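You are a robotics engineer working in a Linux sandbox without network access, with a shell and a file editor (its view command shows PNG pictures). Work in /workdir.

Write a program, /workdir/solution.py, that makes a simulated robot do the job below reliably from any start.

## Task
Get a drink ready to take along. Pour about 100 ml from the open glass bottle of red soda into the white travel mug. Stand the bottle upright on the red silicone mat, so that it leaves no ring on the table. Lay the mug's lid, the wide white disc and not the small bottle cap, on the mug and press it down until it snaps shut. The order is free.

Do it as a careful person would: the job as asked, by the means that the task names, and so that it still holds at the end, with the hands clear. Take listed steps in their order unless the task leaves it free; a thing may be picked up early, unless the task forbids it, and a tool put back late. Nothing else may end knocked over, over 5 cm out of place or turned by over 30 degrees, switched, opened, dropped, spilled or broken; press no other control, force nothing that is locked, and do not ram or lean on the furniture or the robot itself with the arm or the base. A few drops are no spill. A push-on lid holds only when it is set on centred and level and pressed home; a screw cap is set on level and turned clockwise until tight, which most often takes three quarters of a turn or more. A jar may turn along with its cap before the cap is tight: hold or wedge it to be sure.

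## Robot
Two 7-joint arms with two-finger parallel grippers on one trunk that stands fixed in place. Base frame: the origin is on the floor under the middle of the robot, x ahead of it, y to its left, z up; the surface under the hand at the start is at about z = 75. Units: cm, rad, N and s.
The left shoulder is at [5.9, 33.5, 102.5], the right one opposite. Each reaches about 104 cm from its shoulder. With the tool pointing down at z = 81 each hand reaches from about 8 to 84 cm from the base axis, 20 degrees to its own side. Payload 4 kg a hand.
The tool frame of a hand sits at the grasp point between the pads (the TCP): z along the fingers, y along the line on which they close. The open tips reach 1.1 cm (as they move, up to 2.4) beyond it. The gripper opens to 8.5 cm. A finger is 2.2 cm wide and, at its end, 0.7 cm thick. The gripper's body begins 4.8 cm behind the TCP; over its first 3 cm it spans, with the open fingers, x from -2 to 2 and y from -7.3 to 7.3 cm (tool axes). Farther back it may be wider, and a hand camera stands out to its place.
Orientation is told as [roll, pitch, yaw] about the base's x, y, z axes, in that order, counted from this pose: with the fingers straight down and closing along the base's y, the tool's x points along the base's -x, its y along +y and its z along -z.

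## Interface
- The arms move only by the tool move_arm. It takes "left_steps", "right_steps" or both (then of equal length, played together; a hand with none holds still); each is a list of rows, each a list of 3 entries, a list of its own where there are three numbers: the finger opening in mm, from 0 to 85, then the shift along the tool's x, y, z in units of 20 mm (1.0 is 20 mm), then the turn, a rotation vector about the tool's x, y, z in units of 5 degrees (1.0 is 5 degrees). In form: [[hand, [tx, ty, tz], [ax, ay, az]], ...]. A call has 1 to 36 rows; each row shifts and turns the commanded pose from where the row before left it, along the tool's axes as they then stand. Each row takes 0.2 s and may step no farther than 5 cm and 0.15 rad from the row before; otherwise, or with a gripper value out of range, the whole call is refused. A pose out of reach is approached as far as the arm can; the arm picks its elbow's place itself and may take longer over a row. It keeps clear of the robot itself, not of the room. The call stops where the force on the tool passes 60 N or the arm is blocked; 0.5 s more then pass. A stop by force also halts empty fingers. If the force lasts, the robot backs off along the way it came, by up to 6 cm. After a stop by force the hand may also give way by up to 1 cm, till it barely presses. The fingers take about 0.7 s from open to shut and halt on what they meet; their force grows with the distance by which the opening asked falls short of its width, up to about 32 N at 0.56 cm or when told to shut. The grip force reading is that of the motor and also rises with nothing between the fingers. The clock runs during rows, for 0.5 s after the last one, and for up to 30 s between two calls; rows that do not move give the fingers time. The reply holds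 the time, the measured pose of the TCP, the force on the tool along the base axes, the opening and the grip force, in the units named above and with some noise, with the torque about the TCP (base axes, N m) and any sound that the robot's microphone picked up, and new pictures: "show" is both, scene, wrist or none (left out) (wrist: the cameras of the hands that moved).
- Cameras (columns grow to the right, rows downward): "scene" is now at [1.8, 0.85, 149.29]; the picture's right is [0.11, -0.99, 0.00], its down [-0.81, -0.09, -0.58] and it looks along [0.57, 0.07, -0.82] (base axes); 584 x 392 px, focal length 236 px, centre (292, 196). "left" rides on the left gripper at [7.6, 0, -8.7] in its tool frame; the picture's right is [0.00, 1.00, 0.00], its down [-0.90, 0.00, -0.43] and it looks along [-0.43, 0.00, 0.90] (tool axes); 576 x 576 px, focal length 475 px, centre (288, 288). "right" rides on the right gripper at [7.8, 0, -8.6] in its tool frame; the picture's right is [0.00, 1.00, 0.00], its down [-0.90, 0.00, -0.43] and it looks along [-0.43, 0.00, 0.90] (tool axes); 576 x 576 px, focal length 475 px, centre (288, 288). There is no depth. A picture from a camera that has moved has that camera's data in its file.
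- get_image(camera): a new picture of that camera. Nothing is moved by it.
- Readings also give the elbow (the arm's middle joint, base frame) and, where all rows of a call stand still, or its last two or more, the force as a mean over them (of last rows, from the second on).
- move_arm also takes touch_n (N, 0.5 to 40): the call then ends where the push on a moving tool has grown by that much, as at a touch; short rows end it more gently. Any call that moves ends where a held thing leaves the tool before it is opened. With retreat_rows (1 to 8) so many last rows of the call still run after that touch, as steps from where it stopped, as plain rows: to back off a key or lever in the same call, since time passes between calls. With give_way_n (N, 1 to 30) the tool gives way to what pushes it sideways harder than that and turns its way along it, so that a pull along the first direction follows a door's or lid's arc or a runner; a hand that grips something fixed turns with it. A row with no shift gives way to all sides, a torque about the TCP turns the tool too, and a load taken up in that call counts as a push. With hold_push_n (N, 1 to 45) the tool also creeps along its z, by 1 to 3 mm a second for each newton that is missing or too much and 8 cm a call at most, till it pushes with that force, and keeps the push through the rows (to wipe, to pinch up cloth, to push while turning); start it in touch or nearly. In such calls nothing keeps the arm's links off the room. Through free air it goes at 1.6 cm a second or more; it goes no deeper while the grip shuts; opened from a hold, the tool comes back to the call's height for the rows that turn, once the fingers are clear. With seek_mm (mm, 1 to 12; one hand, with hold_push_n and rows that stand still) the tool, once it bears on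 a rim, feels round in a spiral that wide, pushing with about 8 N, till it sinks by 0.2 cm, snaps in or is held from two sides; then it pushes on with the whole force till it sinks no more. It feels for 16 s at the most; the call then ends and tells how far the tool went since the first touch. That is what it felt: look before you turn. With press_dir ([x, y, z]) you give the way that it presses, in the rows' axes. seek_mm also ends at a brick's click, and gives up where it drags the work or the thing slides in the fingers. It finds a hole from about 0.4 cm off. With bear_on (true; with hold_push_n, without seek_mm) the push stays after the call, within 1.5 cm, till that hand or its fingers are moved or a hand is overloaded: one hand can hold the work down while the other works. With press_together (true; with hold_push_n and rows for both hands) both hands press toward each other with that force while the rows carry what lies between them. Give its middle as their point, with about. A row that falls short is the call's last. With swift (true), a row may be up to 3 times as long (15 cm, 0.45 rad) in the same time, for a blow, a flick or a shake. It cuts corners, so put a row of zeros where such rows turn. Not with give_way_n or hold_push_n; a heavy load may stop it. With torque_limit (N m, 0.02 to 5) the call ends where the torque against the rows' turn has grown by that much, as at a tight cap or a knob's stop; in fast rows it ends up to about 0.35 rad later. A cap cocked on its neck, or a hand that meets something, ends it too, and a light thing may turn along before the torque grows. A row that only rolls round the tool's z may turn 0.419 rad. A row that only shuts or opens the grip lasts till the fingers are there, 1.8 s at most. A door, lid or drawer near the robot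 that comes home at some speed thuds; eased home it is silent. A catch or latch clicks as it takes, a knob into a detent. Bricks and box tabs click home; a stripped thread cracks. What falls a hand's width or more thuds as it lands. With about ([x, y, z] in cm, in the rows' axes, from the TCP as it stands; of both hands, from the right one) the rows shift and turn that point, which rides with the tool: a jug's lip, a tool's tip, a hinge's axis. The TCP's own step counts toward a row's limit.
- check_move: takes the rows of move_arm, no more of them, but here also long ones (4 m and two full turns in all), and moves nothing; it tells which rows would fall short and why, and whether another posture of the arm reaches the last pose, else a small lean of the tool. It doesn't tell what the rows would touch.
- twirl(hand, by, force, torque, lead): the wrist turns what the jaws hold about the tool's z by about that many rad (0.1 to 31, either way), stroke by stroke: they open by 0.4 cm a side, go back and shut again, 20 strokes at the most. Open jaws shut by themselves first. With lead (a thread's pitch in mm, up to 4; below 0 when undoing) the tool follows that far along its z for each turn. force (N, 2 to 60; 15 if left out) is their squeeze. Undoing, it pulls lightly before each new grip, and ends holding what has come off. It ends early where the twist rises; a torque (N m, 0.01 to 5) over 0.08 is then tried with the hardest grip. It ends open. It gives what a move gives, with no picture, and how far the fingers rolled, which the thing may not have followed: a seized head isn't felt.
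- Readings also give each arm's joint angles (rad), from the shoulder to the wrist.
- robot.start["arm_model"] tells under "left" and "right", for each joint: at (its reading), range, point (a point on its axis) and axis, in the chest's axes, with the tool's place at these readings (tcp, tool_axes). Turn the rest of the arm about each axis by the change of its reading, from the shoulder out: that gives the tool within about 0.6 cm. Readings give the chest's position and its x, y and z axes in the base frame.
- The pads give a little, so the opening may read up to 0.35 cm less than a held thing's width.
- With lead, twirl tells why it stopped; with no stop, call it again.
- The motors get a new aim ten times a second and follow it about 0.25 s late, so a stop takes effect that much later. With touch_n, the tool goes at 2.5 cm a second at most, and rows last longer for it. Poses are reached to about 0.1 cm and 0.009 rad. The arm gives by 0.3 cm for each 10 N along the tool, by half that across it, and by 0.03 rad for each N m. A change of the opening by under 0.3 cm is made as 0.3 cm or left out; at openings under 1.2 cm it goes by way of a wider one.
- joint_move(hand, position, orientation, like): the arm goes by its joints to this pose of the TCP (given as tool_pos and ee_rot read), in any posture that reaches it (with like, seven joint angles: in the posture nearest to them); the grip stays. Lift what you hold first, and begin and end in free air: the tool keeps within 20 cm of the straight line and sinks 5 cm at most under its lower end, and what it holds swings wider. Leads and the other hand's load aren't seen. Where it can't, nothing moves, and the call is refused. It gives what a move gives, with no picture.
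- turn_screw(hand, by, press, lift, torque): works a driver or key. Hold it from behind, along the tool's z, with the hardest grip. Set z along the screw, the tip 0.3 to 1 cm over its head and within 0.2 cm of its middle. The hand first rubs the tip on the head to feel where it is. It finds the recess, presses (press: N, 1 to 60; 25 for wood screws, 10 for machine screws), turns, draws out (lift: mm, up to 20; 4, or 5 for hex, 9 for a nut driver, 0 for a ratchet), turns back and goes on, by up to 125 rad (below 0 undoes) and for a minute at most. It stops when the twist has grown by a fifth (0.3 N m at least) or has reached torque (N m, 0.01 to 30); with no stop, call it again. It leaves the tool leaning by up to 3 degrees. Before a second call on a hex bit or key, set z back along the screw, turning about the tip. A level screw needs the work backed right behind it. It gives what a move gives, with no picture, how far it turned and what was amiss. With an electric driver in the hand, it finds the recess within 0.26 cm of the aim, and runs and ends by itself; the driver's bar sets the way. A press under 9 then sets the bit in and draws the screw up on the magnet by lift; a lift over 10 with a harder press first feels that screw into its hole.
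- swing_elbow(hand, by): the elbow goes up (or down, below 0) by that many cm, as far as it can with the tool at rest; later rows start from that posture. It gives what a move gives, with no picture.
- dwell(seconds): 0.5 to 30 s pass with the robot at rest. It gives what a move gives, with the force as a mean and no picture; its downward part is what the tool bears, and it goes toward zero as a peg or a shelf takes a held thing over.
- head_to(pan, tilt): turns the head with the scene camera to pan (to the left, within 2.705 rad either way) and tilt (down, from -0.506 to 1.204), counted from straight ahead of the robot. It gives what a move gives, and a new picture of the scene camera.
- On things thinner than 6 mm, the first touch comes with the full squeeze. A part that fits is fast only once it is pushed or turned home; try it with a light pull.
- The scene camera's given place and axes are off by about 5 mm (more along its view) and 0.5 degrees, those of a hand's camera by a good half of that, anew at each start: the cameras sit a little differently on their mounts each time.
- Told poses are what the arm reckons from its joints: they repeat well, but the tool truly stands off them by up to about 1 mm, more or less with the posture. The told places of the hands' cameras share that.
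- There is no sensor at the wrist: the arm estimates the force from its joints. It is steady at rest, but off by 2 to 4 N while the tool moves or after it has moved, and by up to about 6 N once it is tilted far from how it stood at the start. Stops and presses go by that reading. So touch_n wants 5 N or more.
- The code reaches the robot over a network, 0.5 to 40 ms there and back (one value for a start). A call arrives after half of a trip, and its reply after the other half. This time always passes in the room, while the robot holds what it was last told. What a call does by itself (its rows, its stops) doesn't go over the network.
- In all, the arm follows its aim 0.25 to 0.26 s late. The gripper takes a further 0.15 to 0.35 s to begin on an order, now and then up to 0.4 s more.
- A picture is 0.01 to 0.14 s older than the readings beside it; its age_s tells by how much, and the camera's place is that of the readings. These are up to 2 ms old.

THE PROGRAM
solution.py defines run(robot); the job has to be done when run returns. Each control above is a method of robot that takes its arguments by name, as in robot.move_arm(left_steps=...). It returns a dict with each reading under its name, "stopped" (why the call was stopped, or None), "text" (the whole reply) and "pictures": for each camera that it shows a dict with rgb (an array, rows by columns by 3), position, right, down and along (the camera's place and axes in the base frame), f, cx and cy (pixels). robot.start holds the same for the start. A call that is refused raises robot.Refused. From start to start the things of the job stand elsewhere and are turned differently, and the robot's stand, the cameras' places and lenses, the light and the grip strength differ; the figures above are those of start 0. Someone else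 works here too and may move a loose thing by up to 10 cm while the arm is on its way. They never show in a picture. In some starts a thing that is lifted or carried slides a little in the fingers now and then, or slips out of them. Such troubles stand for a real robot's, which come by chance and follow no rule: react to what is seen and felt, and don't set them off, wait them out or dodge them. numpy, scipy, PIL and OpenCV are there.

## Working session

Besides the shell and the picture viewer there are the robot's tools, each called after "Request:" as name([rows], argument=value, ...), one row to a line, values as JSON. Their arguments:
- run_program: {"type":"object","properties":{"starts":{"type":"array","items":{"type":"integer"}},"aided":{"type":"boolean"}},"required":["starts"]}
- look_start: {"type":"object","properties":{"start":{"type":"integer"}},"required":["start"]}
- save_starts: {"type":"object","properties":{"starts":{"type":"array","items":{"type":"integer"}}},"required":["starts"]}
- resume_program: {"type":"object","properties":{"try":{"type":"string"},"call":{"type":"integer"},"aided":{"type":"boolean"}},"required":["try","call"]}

Start 0 reads:
clock: 0.0
left_tool_pos: [39.81, 23.06, 116.73]
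left_ee_rot: [-0.002, -0.002, 0.0]
left_force: [0.0, 0.0, 0.0]
left_ft_torque: [0.0, 0.0, 0.0]
left_width: 8.51
left_grip_force: 0.1
left_joint angles: [-0.147, 0.119, -0.499, 1.36, 0.058, 1.676, 2.798]
left_elbow: [10.59, 34.31, 144.3]
right_tool_pos: [44.83, -60.25, 108.61]
right_ee_rot: [0.0, 0.0, -0.002]
right_force: [0.0, 0.0, 0.0]
right_ft_torque: [0.0, 0.0, 0.0]
right_width: 8.51
right_grip_force: 0.0
right_joint angles: [-0.297, 0.408, 0.513, 1.253, -0.197, 1.529, -2.361]
right_elbow: [22.0, -38.62, 141.0]
chest position: [-0.02, 0.01, 102.46]
chest axes: [[1.0, -0.0004, 0.0], [0.0004, 1.0, 0.0], [0.0, 0.0, 1.0]]
head pan, tilt: [0.113, 0.955]
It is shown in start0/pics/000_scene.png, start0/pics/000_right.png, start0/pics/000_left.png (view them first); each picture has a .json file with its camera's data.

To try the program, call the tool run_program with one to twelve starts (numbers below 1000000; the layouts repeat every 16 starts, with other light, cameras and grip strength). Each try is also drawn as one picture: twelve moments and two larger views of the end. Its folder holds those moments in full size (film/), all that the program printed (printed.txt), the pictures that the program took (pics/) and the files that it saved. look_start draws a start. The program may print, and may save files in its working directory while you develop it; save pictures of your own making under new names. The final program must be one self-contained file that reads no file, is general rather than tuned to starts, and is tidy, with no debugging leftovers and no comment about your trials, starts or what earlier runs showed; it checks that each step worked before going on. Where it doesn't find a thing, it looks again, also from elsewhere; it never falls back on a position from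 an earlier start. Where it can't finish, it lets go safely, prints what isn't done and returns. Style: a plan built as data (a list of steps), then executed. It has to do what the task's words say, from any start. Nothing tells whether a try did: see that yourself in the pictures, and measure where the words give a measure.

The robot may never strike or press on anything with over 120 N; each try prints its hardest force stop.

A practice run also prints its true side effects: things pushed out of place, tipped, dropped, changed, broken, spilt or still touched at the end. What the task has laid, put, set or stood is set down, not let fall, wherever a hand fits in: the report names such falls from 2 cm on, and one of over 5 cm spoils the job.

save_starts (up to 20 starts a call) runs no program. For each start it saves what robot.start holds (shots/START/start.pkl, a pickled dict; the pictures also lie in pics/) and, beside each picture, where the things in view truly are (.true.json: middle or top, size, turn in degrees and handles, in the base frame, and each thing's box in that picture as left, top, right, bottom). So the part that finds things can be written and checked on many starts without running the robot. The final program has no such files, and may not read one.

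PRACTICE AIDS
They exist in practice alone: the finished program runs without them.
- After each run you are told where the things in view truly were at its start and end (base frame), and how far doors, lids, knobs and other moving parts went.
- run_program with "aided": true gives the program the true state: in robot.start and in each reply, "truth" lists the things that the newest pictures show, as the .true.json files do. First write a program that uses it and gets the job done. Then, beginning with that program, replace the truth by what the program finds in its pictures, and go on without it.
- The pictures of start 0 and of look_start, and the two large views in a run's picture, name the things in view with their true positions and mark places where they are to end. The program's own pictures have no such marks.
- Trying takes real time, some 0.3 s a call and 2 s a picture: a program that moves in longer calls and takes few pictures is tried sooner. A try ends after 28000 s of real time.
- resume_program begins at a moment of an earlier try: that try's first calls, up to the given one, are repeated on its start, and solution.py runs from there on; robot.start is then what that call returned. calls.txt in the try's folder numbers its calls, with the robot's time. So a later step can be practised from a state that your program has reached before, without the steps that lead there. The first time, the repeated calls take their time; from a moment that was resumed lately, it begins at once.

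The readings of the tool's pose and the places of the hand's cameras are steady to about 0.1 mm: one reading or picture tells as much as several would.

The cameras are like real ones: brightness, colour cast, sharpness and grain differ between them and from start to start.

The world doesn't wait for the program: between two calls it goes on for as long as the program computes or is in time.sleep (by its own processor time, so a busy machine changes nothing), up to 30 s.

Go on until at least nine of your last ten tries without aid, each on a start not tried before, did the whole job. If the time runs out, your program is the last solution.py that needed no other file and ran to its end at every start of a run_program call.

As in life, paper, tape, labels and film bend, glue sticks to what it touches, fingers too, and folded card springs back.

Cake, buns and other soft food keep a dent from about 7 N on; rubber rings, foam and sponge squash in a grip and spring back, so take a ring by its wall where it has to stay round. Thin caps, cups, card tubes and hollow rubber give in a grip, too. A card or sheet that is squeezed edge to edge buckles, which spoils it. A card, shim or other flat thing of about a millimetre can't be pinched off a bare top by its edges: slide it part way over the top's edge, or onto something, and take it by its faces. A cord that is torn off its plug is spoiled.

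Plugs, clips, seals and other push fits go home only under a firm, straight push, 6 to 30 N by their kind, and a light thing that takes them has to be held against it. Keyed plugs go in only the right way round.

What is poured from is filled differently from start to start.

```bash
cd /workdir; ls -laR . | head -50; cat start0/pics/*.json; nproc; free -g; python3 -V; python3 -c "import cv2, scipy, numpy; print(cv2.__version__, scipy.__version__, numpy.__version__)"
```

```text
.:
total 16
drwxr-xr-x  4 agent agent 4096 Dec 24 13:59 .
drwxr-xr-x 22 root  root  4096 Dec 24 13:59 ..
drwxr-xr-x  2 agent agent 4096 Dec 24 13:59 pics
drwxr-xr-x  3 agent agent 4096 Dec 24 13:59 start0

./pics:
total 8
drwxr-xr-x 2 agent agent 4096 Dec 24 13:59 .
drwxr-xr-x 4 agent agent 4096 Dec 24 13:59 ..

./start0:
total 12
drwxr-xr-x 3 agent agent 4096 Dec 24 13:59 .
drwxr-xr-x 4 agent agent 4096 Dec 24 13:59 ..
drwxr-xr-x 2 agent agent 4096 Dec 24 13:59 pics

./start0/pics:
total 1208
drwxr-xr-x 2 agent agent   4096 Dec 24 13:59 .
drwxr-xr-x 3 agent agent   4096 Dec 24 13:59 ..
-rw-r--r-- 1 agent agent    192 Jan  1  1970 000_left.json
-rw-r--r-- 1 agent agent 393104 Jan  1  1970 000_left.png
-rw-r--r-- 1 agent agent    194 Jan  1  1970 000_right.json
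-rw-r--r-- 1 agent agent 468808 Jan  1  1970 000_right.png
-rw-r--r-- 1 agent agent    192 Jan  1  1970 000_scene.json
-rw-r--r-- 1 agent agent 351444 Jan  1  1970 000_scene.png
{"position": [32.18, 23.04, 125.4], "right": [-0.0001, 1.0, -0.0023], "down": [0.9027, 0.001, 0.4303], "along": [0.4303, -0.002, -0.9027], "f": 475.1, "cx": 288.0, "cy": 288.0, "age_s": 0.093}{"position": [36.95, -60.21, 117.17], "right": [0.002, 1.0, -0.0012], "down": [0.9031, -0.0013, 0.4295], "along": [0.4295, -0.002, -0.9031], "f": 475.1, "cx": 288.0, "cy": 288.0, "age_s": 0.076}{"position": [1.8, 0.85, 149.29], "right": [0.1128, -0.9936, 0.0], "down": [-0.8106, -0.092, -0.5783], "along": [0.5746, 0.0652, -0.8158], "f": 236.2, "cx": 292.0, "cy": 196.0, "age_s": 0.097}2
               total        used        free      shared  buff/cache   available
Mem:               3           0           3           0           0           3
Swap:              0           0           0
Python 3.13.15
4.12.0 1.16.1 2.3.5
```

View /workdir/start0/pics/000_scene.png

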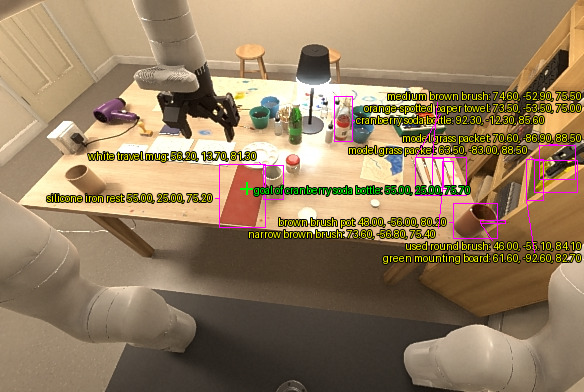

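View /workdir/start0/pics/000_left.png

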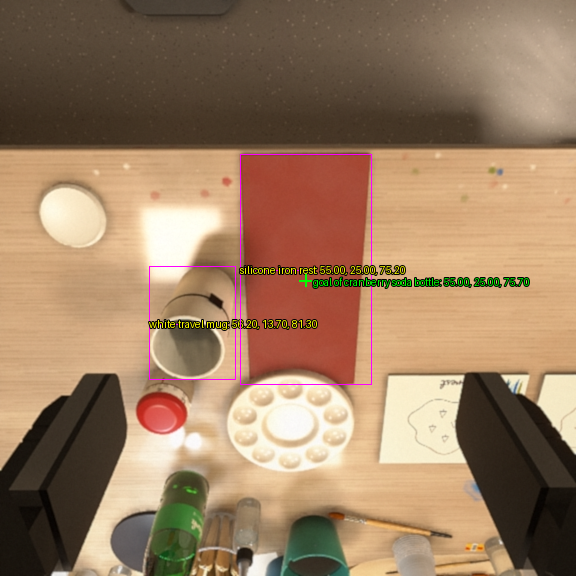

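View /workdir/start0/pics/000_right.png

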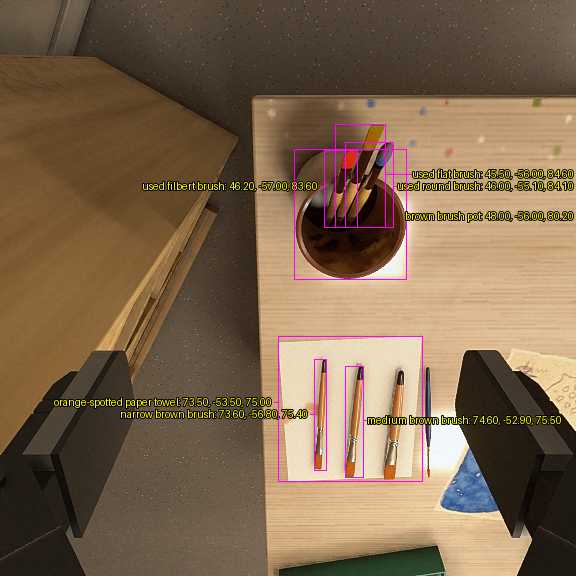

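Request:
save_starts(starts=[0,1,2,3,4,5,6,7,8,9,10,11,12,13,14,15])

```text
shots/0: start.pkl, pics/000_scene.true.json, pics/000_right.true.json, pics/000_left.true.json
shots/1: start.pkl, pics/000_scene.true.json, pics/000_right.true.json, pics/000_left.true.json
shots/2: start.pkl, pics/000_scene.true.json, pics/000_right.true.json, pics/000_left.true.json
shots/3: start.pkl, pics/000_scene.true.json, pics/000_right.true.json, pics/000_left.true.json
shots/4: start.pkl, pics/000_scene.true.json, pics/000_right.true.json, pics/000_left.true.json
shots/5: start.pkl, pics/000_scene.true.json, pics/000_right.true.json, pics/000_left.true.json
shots/6: start.pkl, pics/000_scene.true.json, pics/000_right.true.json, pics/000_left.true.json
shots/7: start.pkl, pics/000_scene.true.json, pics/000_right.true.json, pics/000_left.true.json
shots/8: start.pkl, pics/000_scene.true.json, pics/000_right.true.json, pics/000_left.true.json
shots/9: start.pkl, pics/000_scene.true.json, pics/000_right.true.json, pics/000_left.true.json
shots/10: start.pkl, pics/000_scene.true.json, pics/000_right.true.json, pics/000_left.true.json
shots/11: start.pkl, pics/000_scene.true.json, pics/000_right.true.json, pics/000_left.true.json
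shots/12: start.pkl, pics/000_scene.true.json, pics/000_right.true.json, pics/000_left.true.json
shots/13: start.pkl, pics/000_scene.true.json, pics/000_right.true.json, pics/000_left.true.json
shots/14: start.pkl, pics/000_scene.true.json, pics/000_right.true.json, pics/000_left.true.json
shots/15: start.pkl, pics/000_scene.true.json, pics/000_right.true.json, pics/000_left.true.json
```

```bash
cd /workdir; ls -R shots/0; cat shots/0/pics/000_scene.true.json | head -c 5000; echo; python3 -c "
import pickle
d=pickle.load(open('shots/0/start.pkl','rb'))
for k,v in d.items():
    if k=='pictures':
        for c,p in v.items(): print(c,{a:(b if a!='rgb' else b.shape) for a,b in p.items()})
    else: print(k,':',v)
"
```

```text
shots/0:
pics
start.pkl

shots/0/pics:
000_left.json
000_left.png
000_left.true.json
000_right.json
000_right.png
000_right.true.json
000_scene.json
000_scene.png
000_scene.true.json
{"time_s": 0.0, "things": [{"name": "cranberry soda bottle", "centre": [92.3, -12.3, 85.6], "size": [6.1, 6.1, 21.2], "yaw": 168.0, "tilt": 0, "foot_top_z": [75.0, 96.2], "box": [334, 96, 352, 141]}, {"name": "white travel mug", "centre": [56.2, 13.7, 81.3], "size": [7.0, 6.8, 12.5], "yaw": -76.0, "tilt": 0, "foot_top_z": [75.0, 87.5], "box": [263, 165, 283, 199]}, {"name": "silicone iron rest", "centre": [55.0, 25.0, 75.2], "size": [29.0, 13.5, 0.4], "yaw": 180.0, "tilt": 0, "foot_top_z": [75.0, 75.4], "box": [219, 164, 265, 227]}, {"name": "used flat brush", "centre": [45.5, -56.0, 84.6], "size": [20.5, 0.8, 0.8], "yaw": 180.0, "tilt": 58, "foot_top_z": [75.7, 93.6]}, {"name": "used round brush", "centre": [46.0, -55.1, 84.1], "size": [19.0, 0.8, 0.8], "yaw": -180.0, "tilt": 59, "foot_top_z": [75.7, 92.4], "box": [480, 220, 505, 223]}, {"name": "used filbert brush",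 "centre": [46.2, -57.0, 83.6], "size": [18.0, 0.8, 0.8], "yaw": 180.0, "tilt": 59, "foot_top_z": [75.7, 91.6]}, {"name": "brown brush pot", "centre": [48.0, -56.0, 80.2], "size": [7.8, 7.8, 10.5], "yaw": 180.0, "tilt": 0, "foot_top_z": [75.0, 85.5], "box": [453, 203, 497, 238]}, {"name": "model grass packet", "centre": [63.5, -83.0, 88.5], "size": [7.0, 3.0, 11.0], "yaw": 137.0, "tilt": 0, "foot_top_z": [83.0, 94.0], "box": [534, 160, 577, 192]}, {"name": "model grass packet", "centre": [70.6, -86.9, 88.5], "size": [7.0, 3.0, 11.0], "yaw": 155.0, "tilt": 0, "foot_top_z": [83.0, 94.0], "box": [539, 145, 575, 179]}, {"name": "narrow brown brush", "centre": [73.6, -56.8, 75.4], "size": [15.7, 0.9, 0.8], "yaw": -1.0, "tilt": 1, "foot_top_z": [75.0, 75.8], "box": [442, 161, 453, 189]}, {"name": "orange-spotted paper towel", "centre": [73.5, -53.5, 75.0], "corners": [[63.9, -61.5, 75.0], [83.9, -60.5, 75.0], [83.1, -45.5, 75.0], [63.1, -46.6, 75.0]], "top_z": 75.0, "own_corners": [[83.1, -45.5, 75.0], [63.1, -46.6, 75.0], [63.9, -61.5, 75.0], [83.9, -60.5, 75.0]], "lies_open": 1.0, "box": [415, 157, 466, 195]}, {"name": "green mounting board", "centre": [61.6, -92.6, 82.7], "size": [24.0, 26.0, 0.5], "yaw": 151.0, "tilt": 0, "foot_top_z": [82.5, 83.0], "box": [526, 159, 543, 200]}, {"name": "medium brown brush", "centre": [74.6, -52.9, 75.5], "size": [16.1, 1.1, 1.0], "yaw": -1.0, "tilt": 1, "foot_top_z": [75.0, 76.0], "box": [432, 158, 443, 187]}]}
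stopped : None
text : clock: 0.0
left_tool_pos: [39.81, 23.06, 116.73]
left_ee_rot: [-0.002, -0.002, 0.0]
left_force: [0.0, 0.0, 0.0]
left_ft_torque: [0.0, 0.0, 0.0]
left_width: 8.51
left_grip_force: 0.1
left_joint angles: [-0.147, 0.119, -0.499, 1.36, 0.058, 1.676, 2.798]
left_elbow: [10.59, 34.31, 144.3]
right_tool_pos: [44.83, -60.25, 108.61]
right_ee_rot: [0.0, 0.0, -0.002]
right_force: [0.0, 0.0, 0.0]
right_ft_torque: [0.0, 0.0, 0.0]
right_width: 8.51
right_grip_force: 0.0
right_joint angles: [-0.297, 0.408, 0.513, 1.253, -0.197, 1.529, -2.361]
right_elbow: [22.0, -38.62, 141.0]
chest position: [-0.02, 0.01, 102.46]
chest axes: [[1.0, -0.0004, 0.0], [0.0004, 1.0, 0.0], [0.0, 0.0, 1.0]]
head pan, tilt: [0.113, 0.955]
clock : 0.0
left_tool_pos : [39.81, 23.06, 116.73]
left_ee_rot : [-0.002, -0.002, 0.0]
left_force : [0.0, 0.0, 0.0]
left_ft_torque : [0.0, 0.0, 0.0]
left_width : 8.51
left_grip_force : 0.1
left_joint angles : [-0.147, 0.119, -0.499, 1.36, 0.058, 1.676, 2.798]
left_elbow : [10.59, 34.31, 144.3]
right_tool_pos : [44.83, -60.25, 108.61]
right_ee_rot : [0.0, 0.0, -0.002]
right_force : [0.0, 0.0, 0.0]
right_ft_torque : [0.0, 0.0, 0.0]
right_width : 8.51
right_grip_force : 0.0
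right_joint angles : [-0.297, 0.408, 0.513, 1.253, -0.197, 1.529, -2.361]
right_elbow : [22.0, -38.62, 141.0]
chest position : [-0.02, 0.01, 102.46]
chest axes : [[1.0, -0.0004, 0.0], [0.0004, 1.0, 0.0], [0.0, 0.0, 1.0]]
head pan, tilt : [0.113, 0.955]
scene {'position': array([  1.8 ,   0.85, 149.29]), 'right': array([ 0.1128, -0.9936,  0.    ]), 'down': array([-0.8106, -0.092 , -0.5783]), 'along': array([ 0.5746,  0.0652, -0.8158]), 'f': 236.2, 'cx': 292.0, 'cy': 196.0, 'age_s': 0.097, 'rgb': (392, 584, 3)}
right {'position': array([ 36.95, -60.21, 117.17]), 'right': array([ 0.002 ,  1.    , -0.0012]), 'down': array([ 0.9031, -0.0013,  0.4295]), 'along': array([ 0.4295, -0.002 , -0.9031]), 'f': 475.1, 'cx': 288.0, 'cy': 288.0, 'age_s': 0.076, 'rgb': (576, 576, 3)}
left {'position': array([ 32.18,  23.04, 125.4 ]), 'right': array([-1.0e-04,  1.0e+00, -2.3e-03]), 'down': array([0.9027, 0.001 , 0.4303]), 'along': array([ 0.4303, -0.002 , -0.9027]), 'f': 475.1, 'cx': 288.0, 'cy': 288.0, 'age_s': 0.093, 'rgb': (576, 576, 3)}
arm_model : {'left': {'at': [-0.14626, 0.11903, -0.49969, 1.35926, 0.0569, 1.67569, 2.79724], 'range': [[-3.05433, 3.05433], [-2.19911, 2.19911], [-3.05433, 3.05433], [0.03491, 2.53073], [-3.05433, 3.05433], [-2.04204, 2.04204], [-3.05433, 3.05433]], 'point': [[6.0, 33.0, -12.84], [5.92, 33.53, 0.0], [8.3, 34.53, 20.89], [10.55, 34.29, 41.81], [29.84, 26.7, 44.07], [39.75, 23.13, 45.2], [39.77, 23.09, 28.46]], 'axis': [[0.0, 0.0, -1.0], [-0.1457, 0.9893, 0.0], [0.1175, 0.0173, 0.9929], [0.3428, 0.9377, -0.0569], [0.9359, -0.3357, 0.1067], [0.3376, 0.9413, -0.0004], [0.0018, -0.0011, -1.0]], 'slides': [False, False, False, False, False, False, False], 'tcp': [39.8, 23.08, 14.25], 'tool_axes': [[-1.0, 0.0, -0.0018], [0.0, 1.0, -0.0011], [0.0018, -0.0011,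 -1.0]]}, 'right': {'at': [-0.29636, 0.40788, 0.51313, 1.2528, -0.19635, 1.52891, -2.36108], 'range': [[-3.05433, 3.05433], [-2.19911, 2.19911], [-3.05433, 3.05433], [0.03491, 2.53073], [-3.05433, 3.05433], [-2.04204, 2.04204], [-3.05433, 3.05433]], 'point': [[6.0, -33.0, -12.84], [5.84, -33.51, 0.0], [13.64, -36.56, 19.31], [22.05, -38.55, 38.5], [37.27, -52.78, 37.52], [44.79, -60.23, 37.08], [44.81, -60.22, 20.33]], 'axis': [[0.0, 0.0, 1.0], [0.2921, 0.9564, 0.0], [-0.3793, 0.1159, -0.918], [0.6855, 0.7016, -0.1947], [-0.7089, 0.7041, 0.0413], [0.7047, 0.7095, 0.0003], [-0.0007, 0.0002, 1.0]], 'slides': [False, False, False, False, False, False, False], 'tcp': [44.82, -60.22, 6.13], 'tool_axes': [[-1.0, 0.0016, -0.0007], [0.0016, 1.0, -0.0002], [0.0007, -0.0002, -1.0]]}}
```

```bash
cd /workdir; cat > tl.py <<'E'
import pickle, json, glob, numpy as np, cv2
def load(s): return pickle.load(open(f'/workdir/shots/{s}/start.pkl','rb'))
def truth(s):
    T={}
    for c in ('scene','left','right'):
        for t in json.load(open(f'/workdir/shots/{s}/pics/000_{c}.true.json'))['things']:
            T.setdefault(t['name'],t)
    return T
E
python3 -c "
from tl import *
for s in range(16):
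    d=load(s);T=truth(s)
    print('==',s,d['left_tool_pos'],d['left_ee_rot'],d['right_tool_pos'],d['right_ee_rot'],d['head pan, tilt'],d['chest position'],d['pictures']['scene']['f'],d['pictures']['left']['f'])
    for n,t in T.items():
        if any(k in n for k in ('soda','mug','silicone','lid','cap','bottle')): print('   ',n,t.get('centre'),t.get('size'),t.get('yaw'),t.get('foot_top_z'))
    print('    other:',[n for n in T if not any(k in n for k in ('soda','mug','silicone','lid','cap','bottle'))])
"
python3 -c "
from tl import *
for k in range(4):
    ims=[cv2.resize(cv2.imread(f'shots/{s}/pics/000_scene.png'),None,fx=1.6,fy=1.6,interpolation=cv2.INTER_CUBIC) for s in range(4*k,4*k+4)]
    cv2.imwrite(f'pics/m{k}.png',np.vstack([np.hstack(ims[:2]),np.hstack(ims[2:])]))
"
```

```text
== 0 [39.81, 23.06, 116.73] [-0.002, -0.002, 0.0] [44.83, -60.25, 108.61] [0.0, 0.0, -0.002] [0.113, 0.955] [-0.02, 0.01, 102.46] 236.2 475.1
    cranberry soda bottle [92.3, -12.3, 85.6] [6.1, 6.1, 21.2] 168.0 [75.0, 96.2]
    white travel mug [56.2, 13.7, 81.3] [7.0, 6.8, 12.5] -76.0 [75.0, 87.5]
    silicone iron rest [55.0, 25.0, 75.2] [29.0, 13.5, 0.4] 180.0 [75.0, 75.4]
    other: ['used flat brush', 'used round brush', 'used filbert brush', 'brown brush pot', 'model grass packet', 'narrow brown brush', 'orange-spotted paper towel', 'green mounting board', 'medium brown brush']
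== 1 [34.41, 15.2, 120.79] [0.0, 0.0, 0.0] [36.38, -9.63, 118.67] [0.0, 0.0, -0.002] [0.288, 0.813] [-0.0, -0.02, 102.46] 285.6 475.1
    cranberry soda bottle [70.5, 4.9, 85.6] [6.1, 6.1, 21.2] 74.0 [75.0, 96.2]
    white travel mug [54.0, -7.2, 81.3] [7.0, 6.8, 12.5] -165.0 [75.0, 87.5]
    silicone iron rest [50.0, 30.0, 75.2] [29.0, 13.5, 0.4] 180.0 [75.0, 75.4]
    other: []
== 2 [37.19, 6.2, 112.7] [0.0, 0.0, -0.003] [39.72, -37.13, 114.35] [0.0, -0.002, 0.0] [-0.372, 1.004] [-0.0, -0.02, 102.47] 255.6 475.1
    cranberry soda bottle [64.1, -26.6, 85.6] [6.1, 6.1, 21.2] -168.0 [75.0, 96.2]
    white travel mug [48.3, -25.0, 81.3] [7.0, 6.8, 12.5] -32.0 [75.0, 87.5]
    silicone iron rest [45.0, 15.0, 75.2] [29.0, 13.5, 0.4] 180.0 [75.0, 75.4]
    bottle cap [45.0, -35.0, 75.6] [3.2, 3.2, 1.3] -180.0 [75.0, 76.3]
    mug lid [37.0, -10.0, 75.5] [7.1, 7.1, 1.0] 180.0 [75.0, 76.0]
    other: ['dial', 'used round brush', 'kitchen timer']
== 3 [40.86, 21.06, 114.96] [0.0, 0.0, -0.002] [35.74, -11.7, 115.1] [0.0, 0.0, 0.0] [0.396, 1.035] [0.0, 0.01, 102.48] 286.5 475.1
    cranberry soda bottle [55.5, -6.4, 85.6] [6.1, 6.1, 21.2] -169.0 [75.0, 96.2]
    white travel mug [41.4, -3.1, 81.3] [7.0, 6.8, 12.5] -104.0 [75.0, 87.5]
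    silicone iron rest [40.0, 30.0, 75.2] [29.0, 13.5, 0.4] 180.0 [75.0, 75.4]
    bottle cap [72.3, 13.6, 94.5] [3.2, 3.2, 1.3] 170.0 [93.8, 95.1]
    mug lid [32.0, 5.0, 75.5] [7.1, 7.1, 1.0] 180.0 [75.0, 76.0]
    other: ['dial', 'kitchen timer', 'spare palette']
== 4 [33.41, 17.29, 119.47] [0.0, 0.0, 0.0] [40.88, -21.04, 111.85] [0.0, -0.002, 0.0] [0.18, 1.004] [-0.01, 0.02, 102.48] 300.2 475.1
    cranberry soda bottle [62.5, -13.8, 85.6] [6.1, 6.1, 21.2] 52.0 [75.0, 96.2]
    white travel mug [68.4, -2.9, 81.3] [7.0, 6.8, 12.5] -81.0 [75.0, 87.5]
    silicone iron rest [45.0, 20.0, 75.2] [29.0, 13.5, 0.4] 180.0 [75.0, 75.4]
    bottle cap [45.0, -30.0, 75.6] [3.2, 3.2, 1.3] 180.0 [75.0, 76.3]
    mug lid [37.0, -5.0, 75.5] [7.1, 7.1, 1.0] 180.0 [75.0, 76.0]
    other: ['dial']
== 5 [36.35, 9.72, 115.15] [0.0, 0.0, 0.0] [39.3, -23.93, 118.12] [0.002, 0.0, -0.002] [0.084, 1.009] [-0.0, -0.01, 102.47] 227.0 475.1
    cranberry soda bottle [75.5, -10.9, 85.6] [6.1, 6.1, 21.2] -131.0 [75.0, 96.2]
    white travel mug [53.8, -13.0, 81.3] [7.0, 6.8, 12.5] 101.0 [75.0, 87.5]
    silicone iron rest [50.0, 15.0, 75.2] [29.0, 13.5, 0.4] 180.0 [75.0, 75.4]
    mug lid [42.0, -10.0, 75.5] [7.1, 7.1, 1.0] 180.0 [75.0, 76.0]
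    bottle cap [50.0, -35.0, 75.6] [3.2, 3.2, 1.3] 180.0 [75.0, 76.3]
    other: []
== 6 [39.38, 23.61, 116.77] [-0.001, 0.0, -0.002] [32.96, -55.22, 111.81] [0.0, -0.001, -0.001] [0.279, 0.86] [-0.01, -0.0, 102.48] 290.3 475.1
    cranberry soda bottle [70.7, -9.9, 85.6] [6.1, 6.1, 21.2] -135.0 [75.0, 96.2]
    white travel mug [42.7, 5.0, 81.3] [7.0, 6.8, 12.5] 108.0 [75.0, 87.5]
    silicone iron rest [45.0, 20.0, 75.2] [29.0, 13.5, 0.4] 180.0 [75.0, 75.4]
    other: ['used round brush', 'used flat brush', 'used filbert brush', 'brown brush pot']
== 7 [35.93, 11.02, 115.37] [0.0, 0.0, 0.0] [38.22, -25.53, 119.01] [0.0, -0.003, 0.0] [-0.129, 0.998] [-0.01, -0.0, 102.48] 229.5 475.1
    cranberry soda bottle [67.5, -22.9, 85.6] [6.1, 6.1, 21.2] -157.0 [75.0, 96.2]
    white travel mug [59.8, -11.3, 81.3] [7.0, 6.8, 12.5] -24.0 [75.0, 87.5]
    silicone iron rest [45.0, 15.0, 75.2] [29.0, 13.5, 0.4] 180.0 [75.0, 75.4]
    bottle cap [45.0, -35.0, 75.6] [3.2, 3.2, 1.3] 180.0 [75.0, 76.3]
    other: ['dial']
== 8 [36.74, 8.09, 113.65] [0.0, 0.0, 0.0] [35.41, -29.38, 119.15] [0.0, 0.0, -0.002] [-0.358, 0.958] [0.01, 0.0, 102.49] 236.7 475.1
    cranberry soda bottle [72.4, -13.1, 85.6] [6.1, 6.1, 21.2] -1.0 [75.0, 96.2]
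    white travel mug [54.0, -20.3, 81.3] [7.0, 6.8, 12.5] -133.0 [75.0, 87.5]
    silicone iron rest [45.0, 15.0, 75.2] [29.0, 13.5, 0.4] 180.0 [75.0, 75.4]
    mug lid [37.0, -10.0, 75.5] [7.1, 7.1, 1.0] 180.0 [75.0, 76.0]
    bottle cap [45.0, -35.0, 75.6] [3.2, 3.2, 1.3] 180.0 [75.0, 76.3]
    other: ['dial', 'kitchen timer']
== 9 [45.39, 7.36, 108.59] [0.0, 0.0, -0.002] [42.85, -33.4, 112.67] [0.0, 0.0, 0.0] [0.119, 0.935] [0.0, -0.0, 102.48] 287.2 475.1
    cranberry soda bottle [73.8, -16.9, 85.6] [6.1, 6.1, 21.2] -84.0 [75.0, 96.2]
    white travel mug [59.2, -17.1, 81.3] [7.0, 6.8, 12.5] 36.0 [75.0, 87.5]
    silicone iron rest [50.0, 10.0, 75.2] [29.0, 13.5, 0.4] 180.0 [75.0, 75.4]
    bottle cap [50.0, -40.0, 75.6] [3.2, 3.2, 1.3] 180.0 [75.0, 76.3]
    mug lid [42.0, -15.0, 75.5] [7.1, 7.1, 1.0] 180.0 [75.0, 76.0]
    other: ['dial', 'kitchen timer', 'spare palette']
== 10 [37.23, 5.32, 117.07] [0.0, 0.0, -0.002] [44.34, -31.48, 110.73] [0.002, -0.002, -0.002] [-0.278, 1.025] [0.0, 0.0, 102.49] 247.1 475.1
    cranberry soda bottle [62.7, -16.6, 85.6] [6.1, 6.1, 21.2] 93.0 [75.0, 96.2]
    white travel mug [35.4, -20.9, 81.3] [7.0, 6.8, 12.5] -147.0 [75.0, 87.5]
    silicone iron rest [45.0, 15.0, 75.2] [29.0, 13.5, 0.4] 180.0 [75.0, 75.4]
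    bottle cap [45.0, -35.0, 75.6] [3.2, 3.2, 1.3] 180.0 [75.0, 76.3]
    mug lid [37.0, -10.0, 75.5] [7.1, 7.1, 1.0] 180.0 [75.0, 76.0]
    other: ['used round brush', 'small painted cloth', 'dial']
== 11 [54.19, 3.78, 108.57] [0.0, 0.0, 0.0] [30.49, -22.05, 121.52] [0.0, 0.0, 0.0] [0.012, 0.974] [-0.02, -0.01, 102.48] 235.9 475.1
    cranberry soda bottle [67.5, -27.9, 85.6] [6.1, 6.1, 21.2] 0.0 [75.0, 96.2]
    white travel mug [48.4, -13.3, 81.3] [7.0, 6.8, 12.5] 62.0 [75.0, 87.5]
    silicone iron rest [45.0, 10.0, 75.2] [29.0, 13.5, 0.4] 180.0 [75.0, 75.4]
    bottle cap [77.3, -6.4, 94.5] [3.2, 3.2, 1.3] 170.0 [93.8, 95.1]
    green soda bottle [77.3, -6.4, 84.9] [6.4, 6.4, 19.8] 170.0 [75.0, 94.8]
    nozzle cap [81.6, 2.4, 85.0] [2.4, 2.4, 4.4] -180.0 [82.8, 87.3]
    clear squeeze bottle [81.6, 2.4, 79.4] [3.6, 3.6, 8.8] 180.0 [75.0, 83.8]
    other: ['dial', 'kitchen timer', 'spare palette', 'cordless table lamp', 'craft stick']
== 12 [44.59, 11.15, 112.64] [0.0, 0.0, -0.001] [40.7, -21.38, 113.21] [0.0, -0.001, -0.002] [-0.199, 0.892] [0.0, -0.0, 102.49] 283.5 475.1
    cranberry soda bottle [70.0, -25.5, 85.6] [6.1, 6.1, 21.2] -91.0 [75.0, 96.2]
    white travel mug [44.2, -1.0, 81.3] [7.0, 6.8, 12.5] -8.0 [75.0, 87.5]
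    silicone iron rest [45.0, 15.0, 75.2] [29.0, 13.5, 0.4] 180.0 [75.0, 75.4]
    bottle cap [77.3, -1.4, 94.5] [3.2, 3.2, 1.3] 170.0 [93.8, 95.1]
    mug lid [37.0, -10.0, 75.5] [7.1, 7.1, 1.0] 180.0 [75.0, 76.0]
    other: ['dial', 'kitchen timer', 'spare palette']
== 13 [42.53, 17.46, 108.61] [0.0, 0.0, -0.001] [34.94, -13.91, 119.89] [0.0, 0.0, 0.0] [0.164, 0.93] [-0.0, -0.02, 102.48] 260.9 475.1
    cranberry soda bottle [76.7, -3.5, 85.6] [6.1, 6.1, 21.2] 9.0 [75.0, 96.2]
    white travel mug [59.9, -7.5, 81.3] [7.0, 6.8, 12.5] -157.0 [75.0, 87.5]
    silicone iron rest [55.0, 30.0, 75.2] [29.0, 13.5, 0.4] 180.0 [75.0, 75.4]
    mug lid [47.0, 5.0, 75.5] [7.1, 7.1, 1.0] 180.0 [75.0, 76.0]
    other: ['dial', 'kitchen timer']
== 14 [35.43, 12.6, 116.54] [0.0, 0.0, 0.002] [38.94, -24.54, 117.85] [0.0, 0.0, 0.0] [-0.286, 1.021] [0.02, 0.0, 102.5] 219.4 475.1
    cranberry soda bottle [73.1, -13.9, 85.6] [6.1, 6.1, 21.2] -155.0 [75.0, 96.2]
    white travel mug [56.2, -15.2, 81.3] [7.0, 6.8, 12.5] 102.0 [75.0, 87.5]
    silicone iron rest [55.0, 20.0, 75.2] [29.0, 13.5, 0.4] 180.0 [75.0, 75.4]
    other: []
== 15 [44.23, 12.65, 108.6] [-0.002, 0.0, 0.0] [39.91, -22.88, 116.94] [0.003, -0.003, -0.005] [-0.047, 0.859] [-0.01, 0.01, 102.48] 225.3 475.1
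    cranberry soda bottle [92.3, -12.3, 85.6] [6.1, 6.1, 21.2] 168.0 [75.0, 96.2]
    white travel mug [73.0, -15.1, 81.3] [7.0, 6.8, 12.5] -42.0 [75.0, 87.5]
    silicone iron rest [55.0, 25.0, 75.2] [29.0, 13.5, 0.4] 180.0 [75.0, 75.4]
    mug lid [47.0, 0.0, 75.5] [7.1, 7.1, 1.0] 180.0 [75.0, 76.0]
    bottle cap [55.0, -25.0, 75.6] [3.2, 3.2, 1.3] 180.0 [75.0, 76.3]
    other: ['dial', 'kitchen timer']
```

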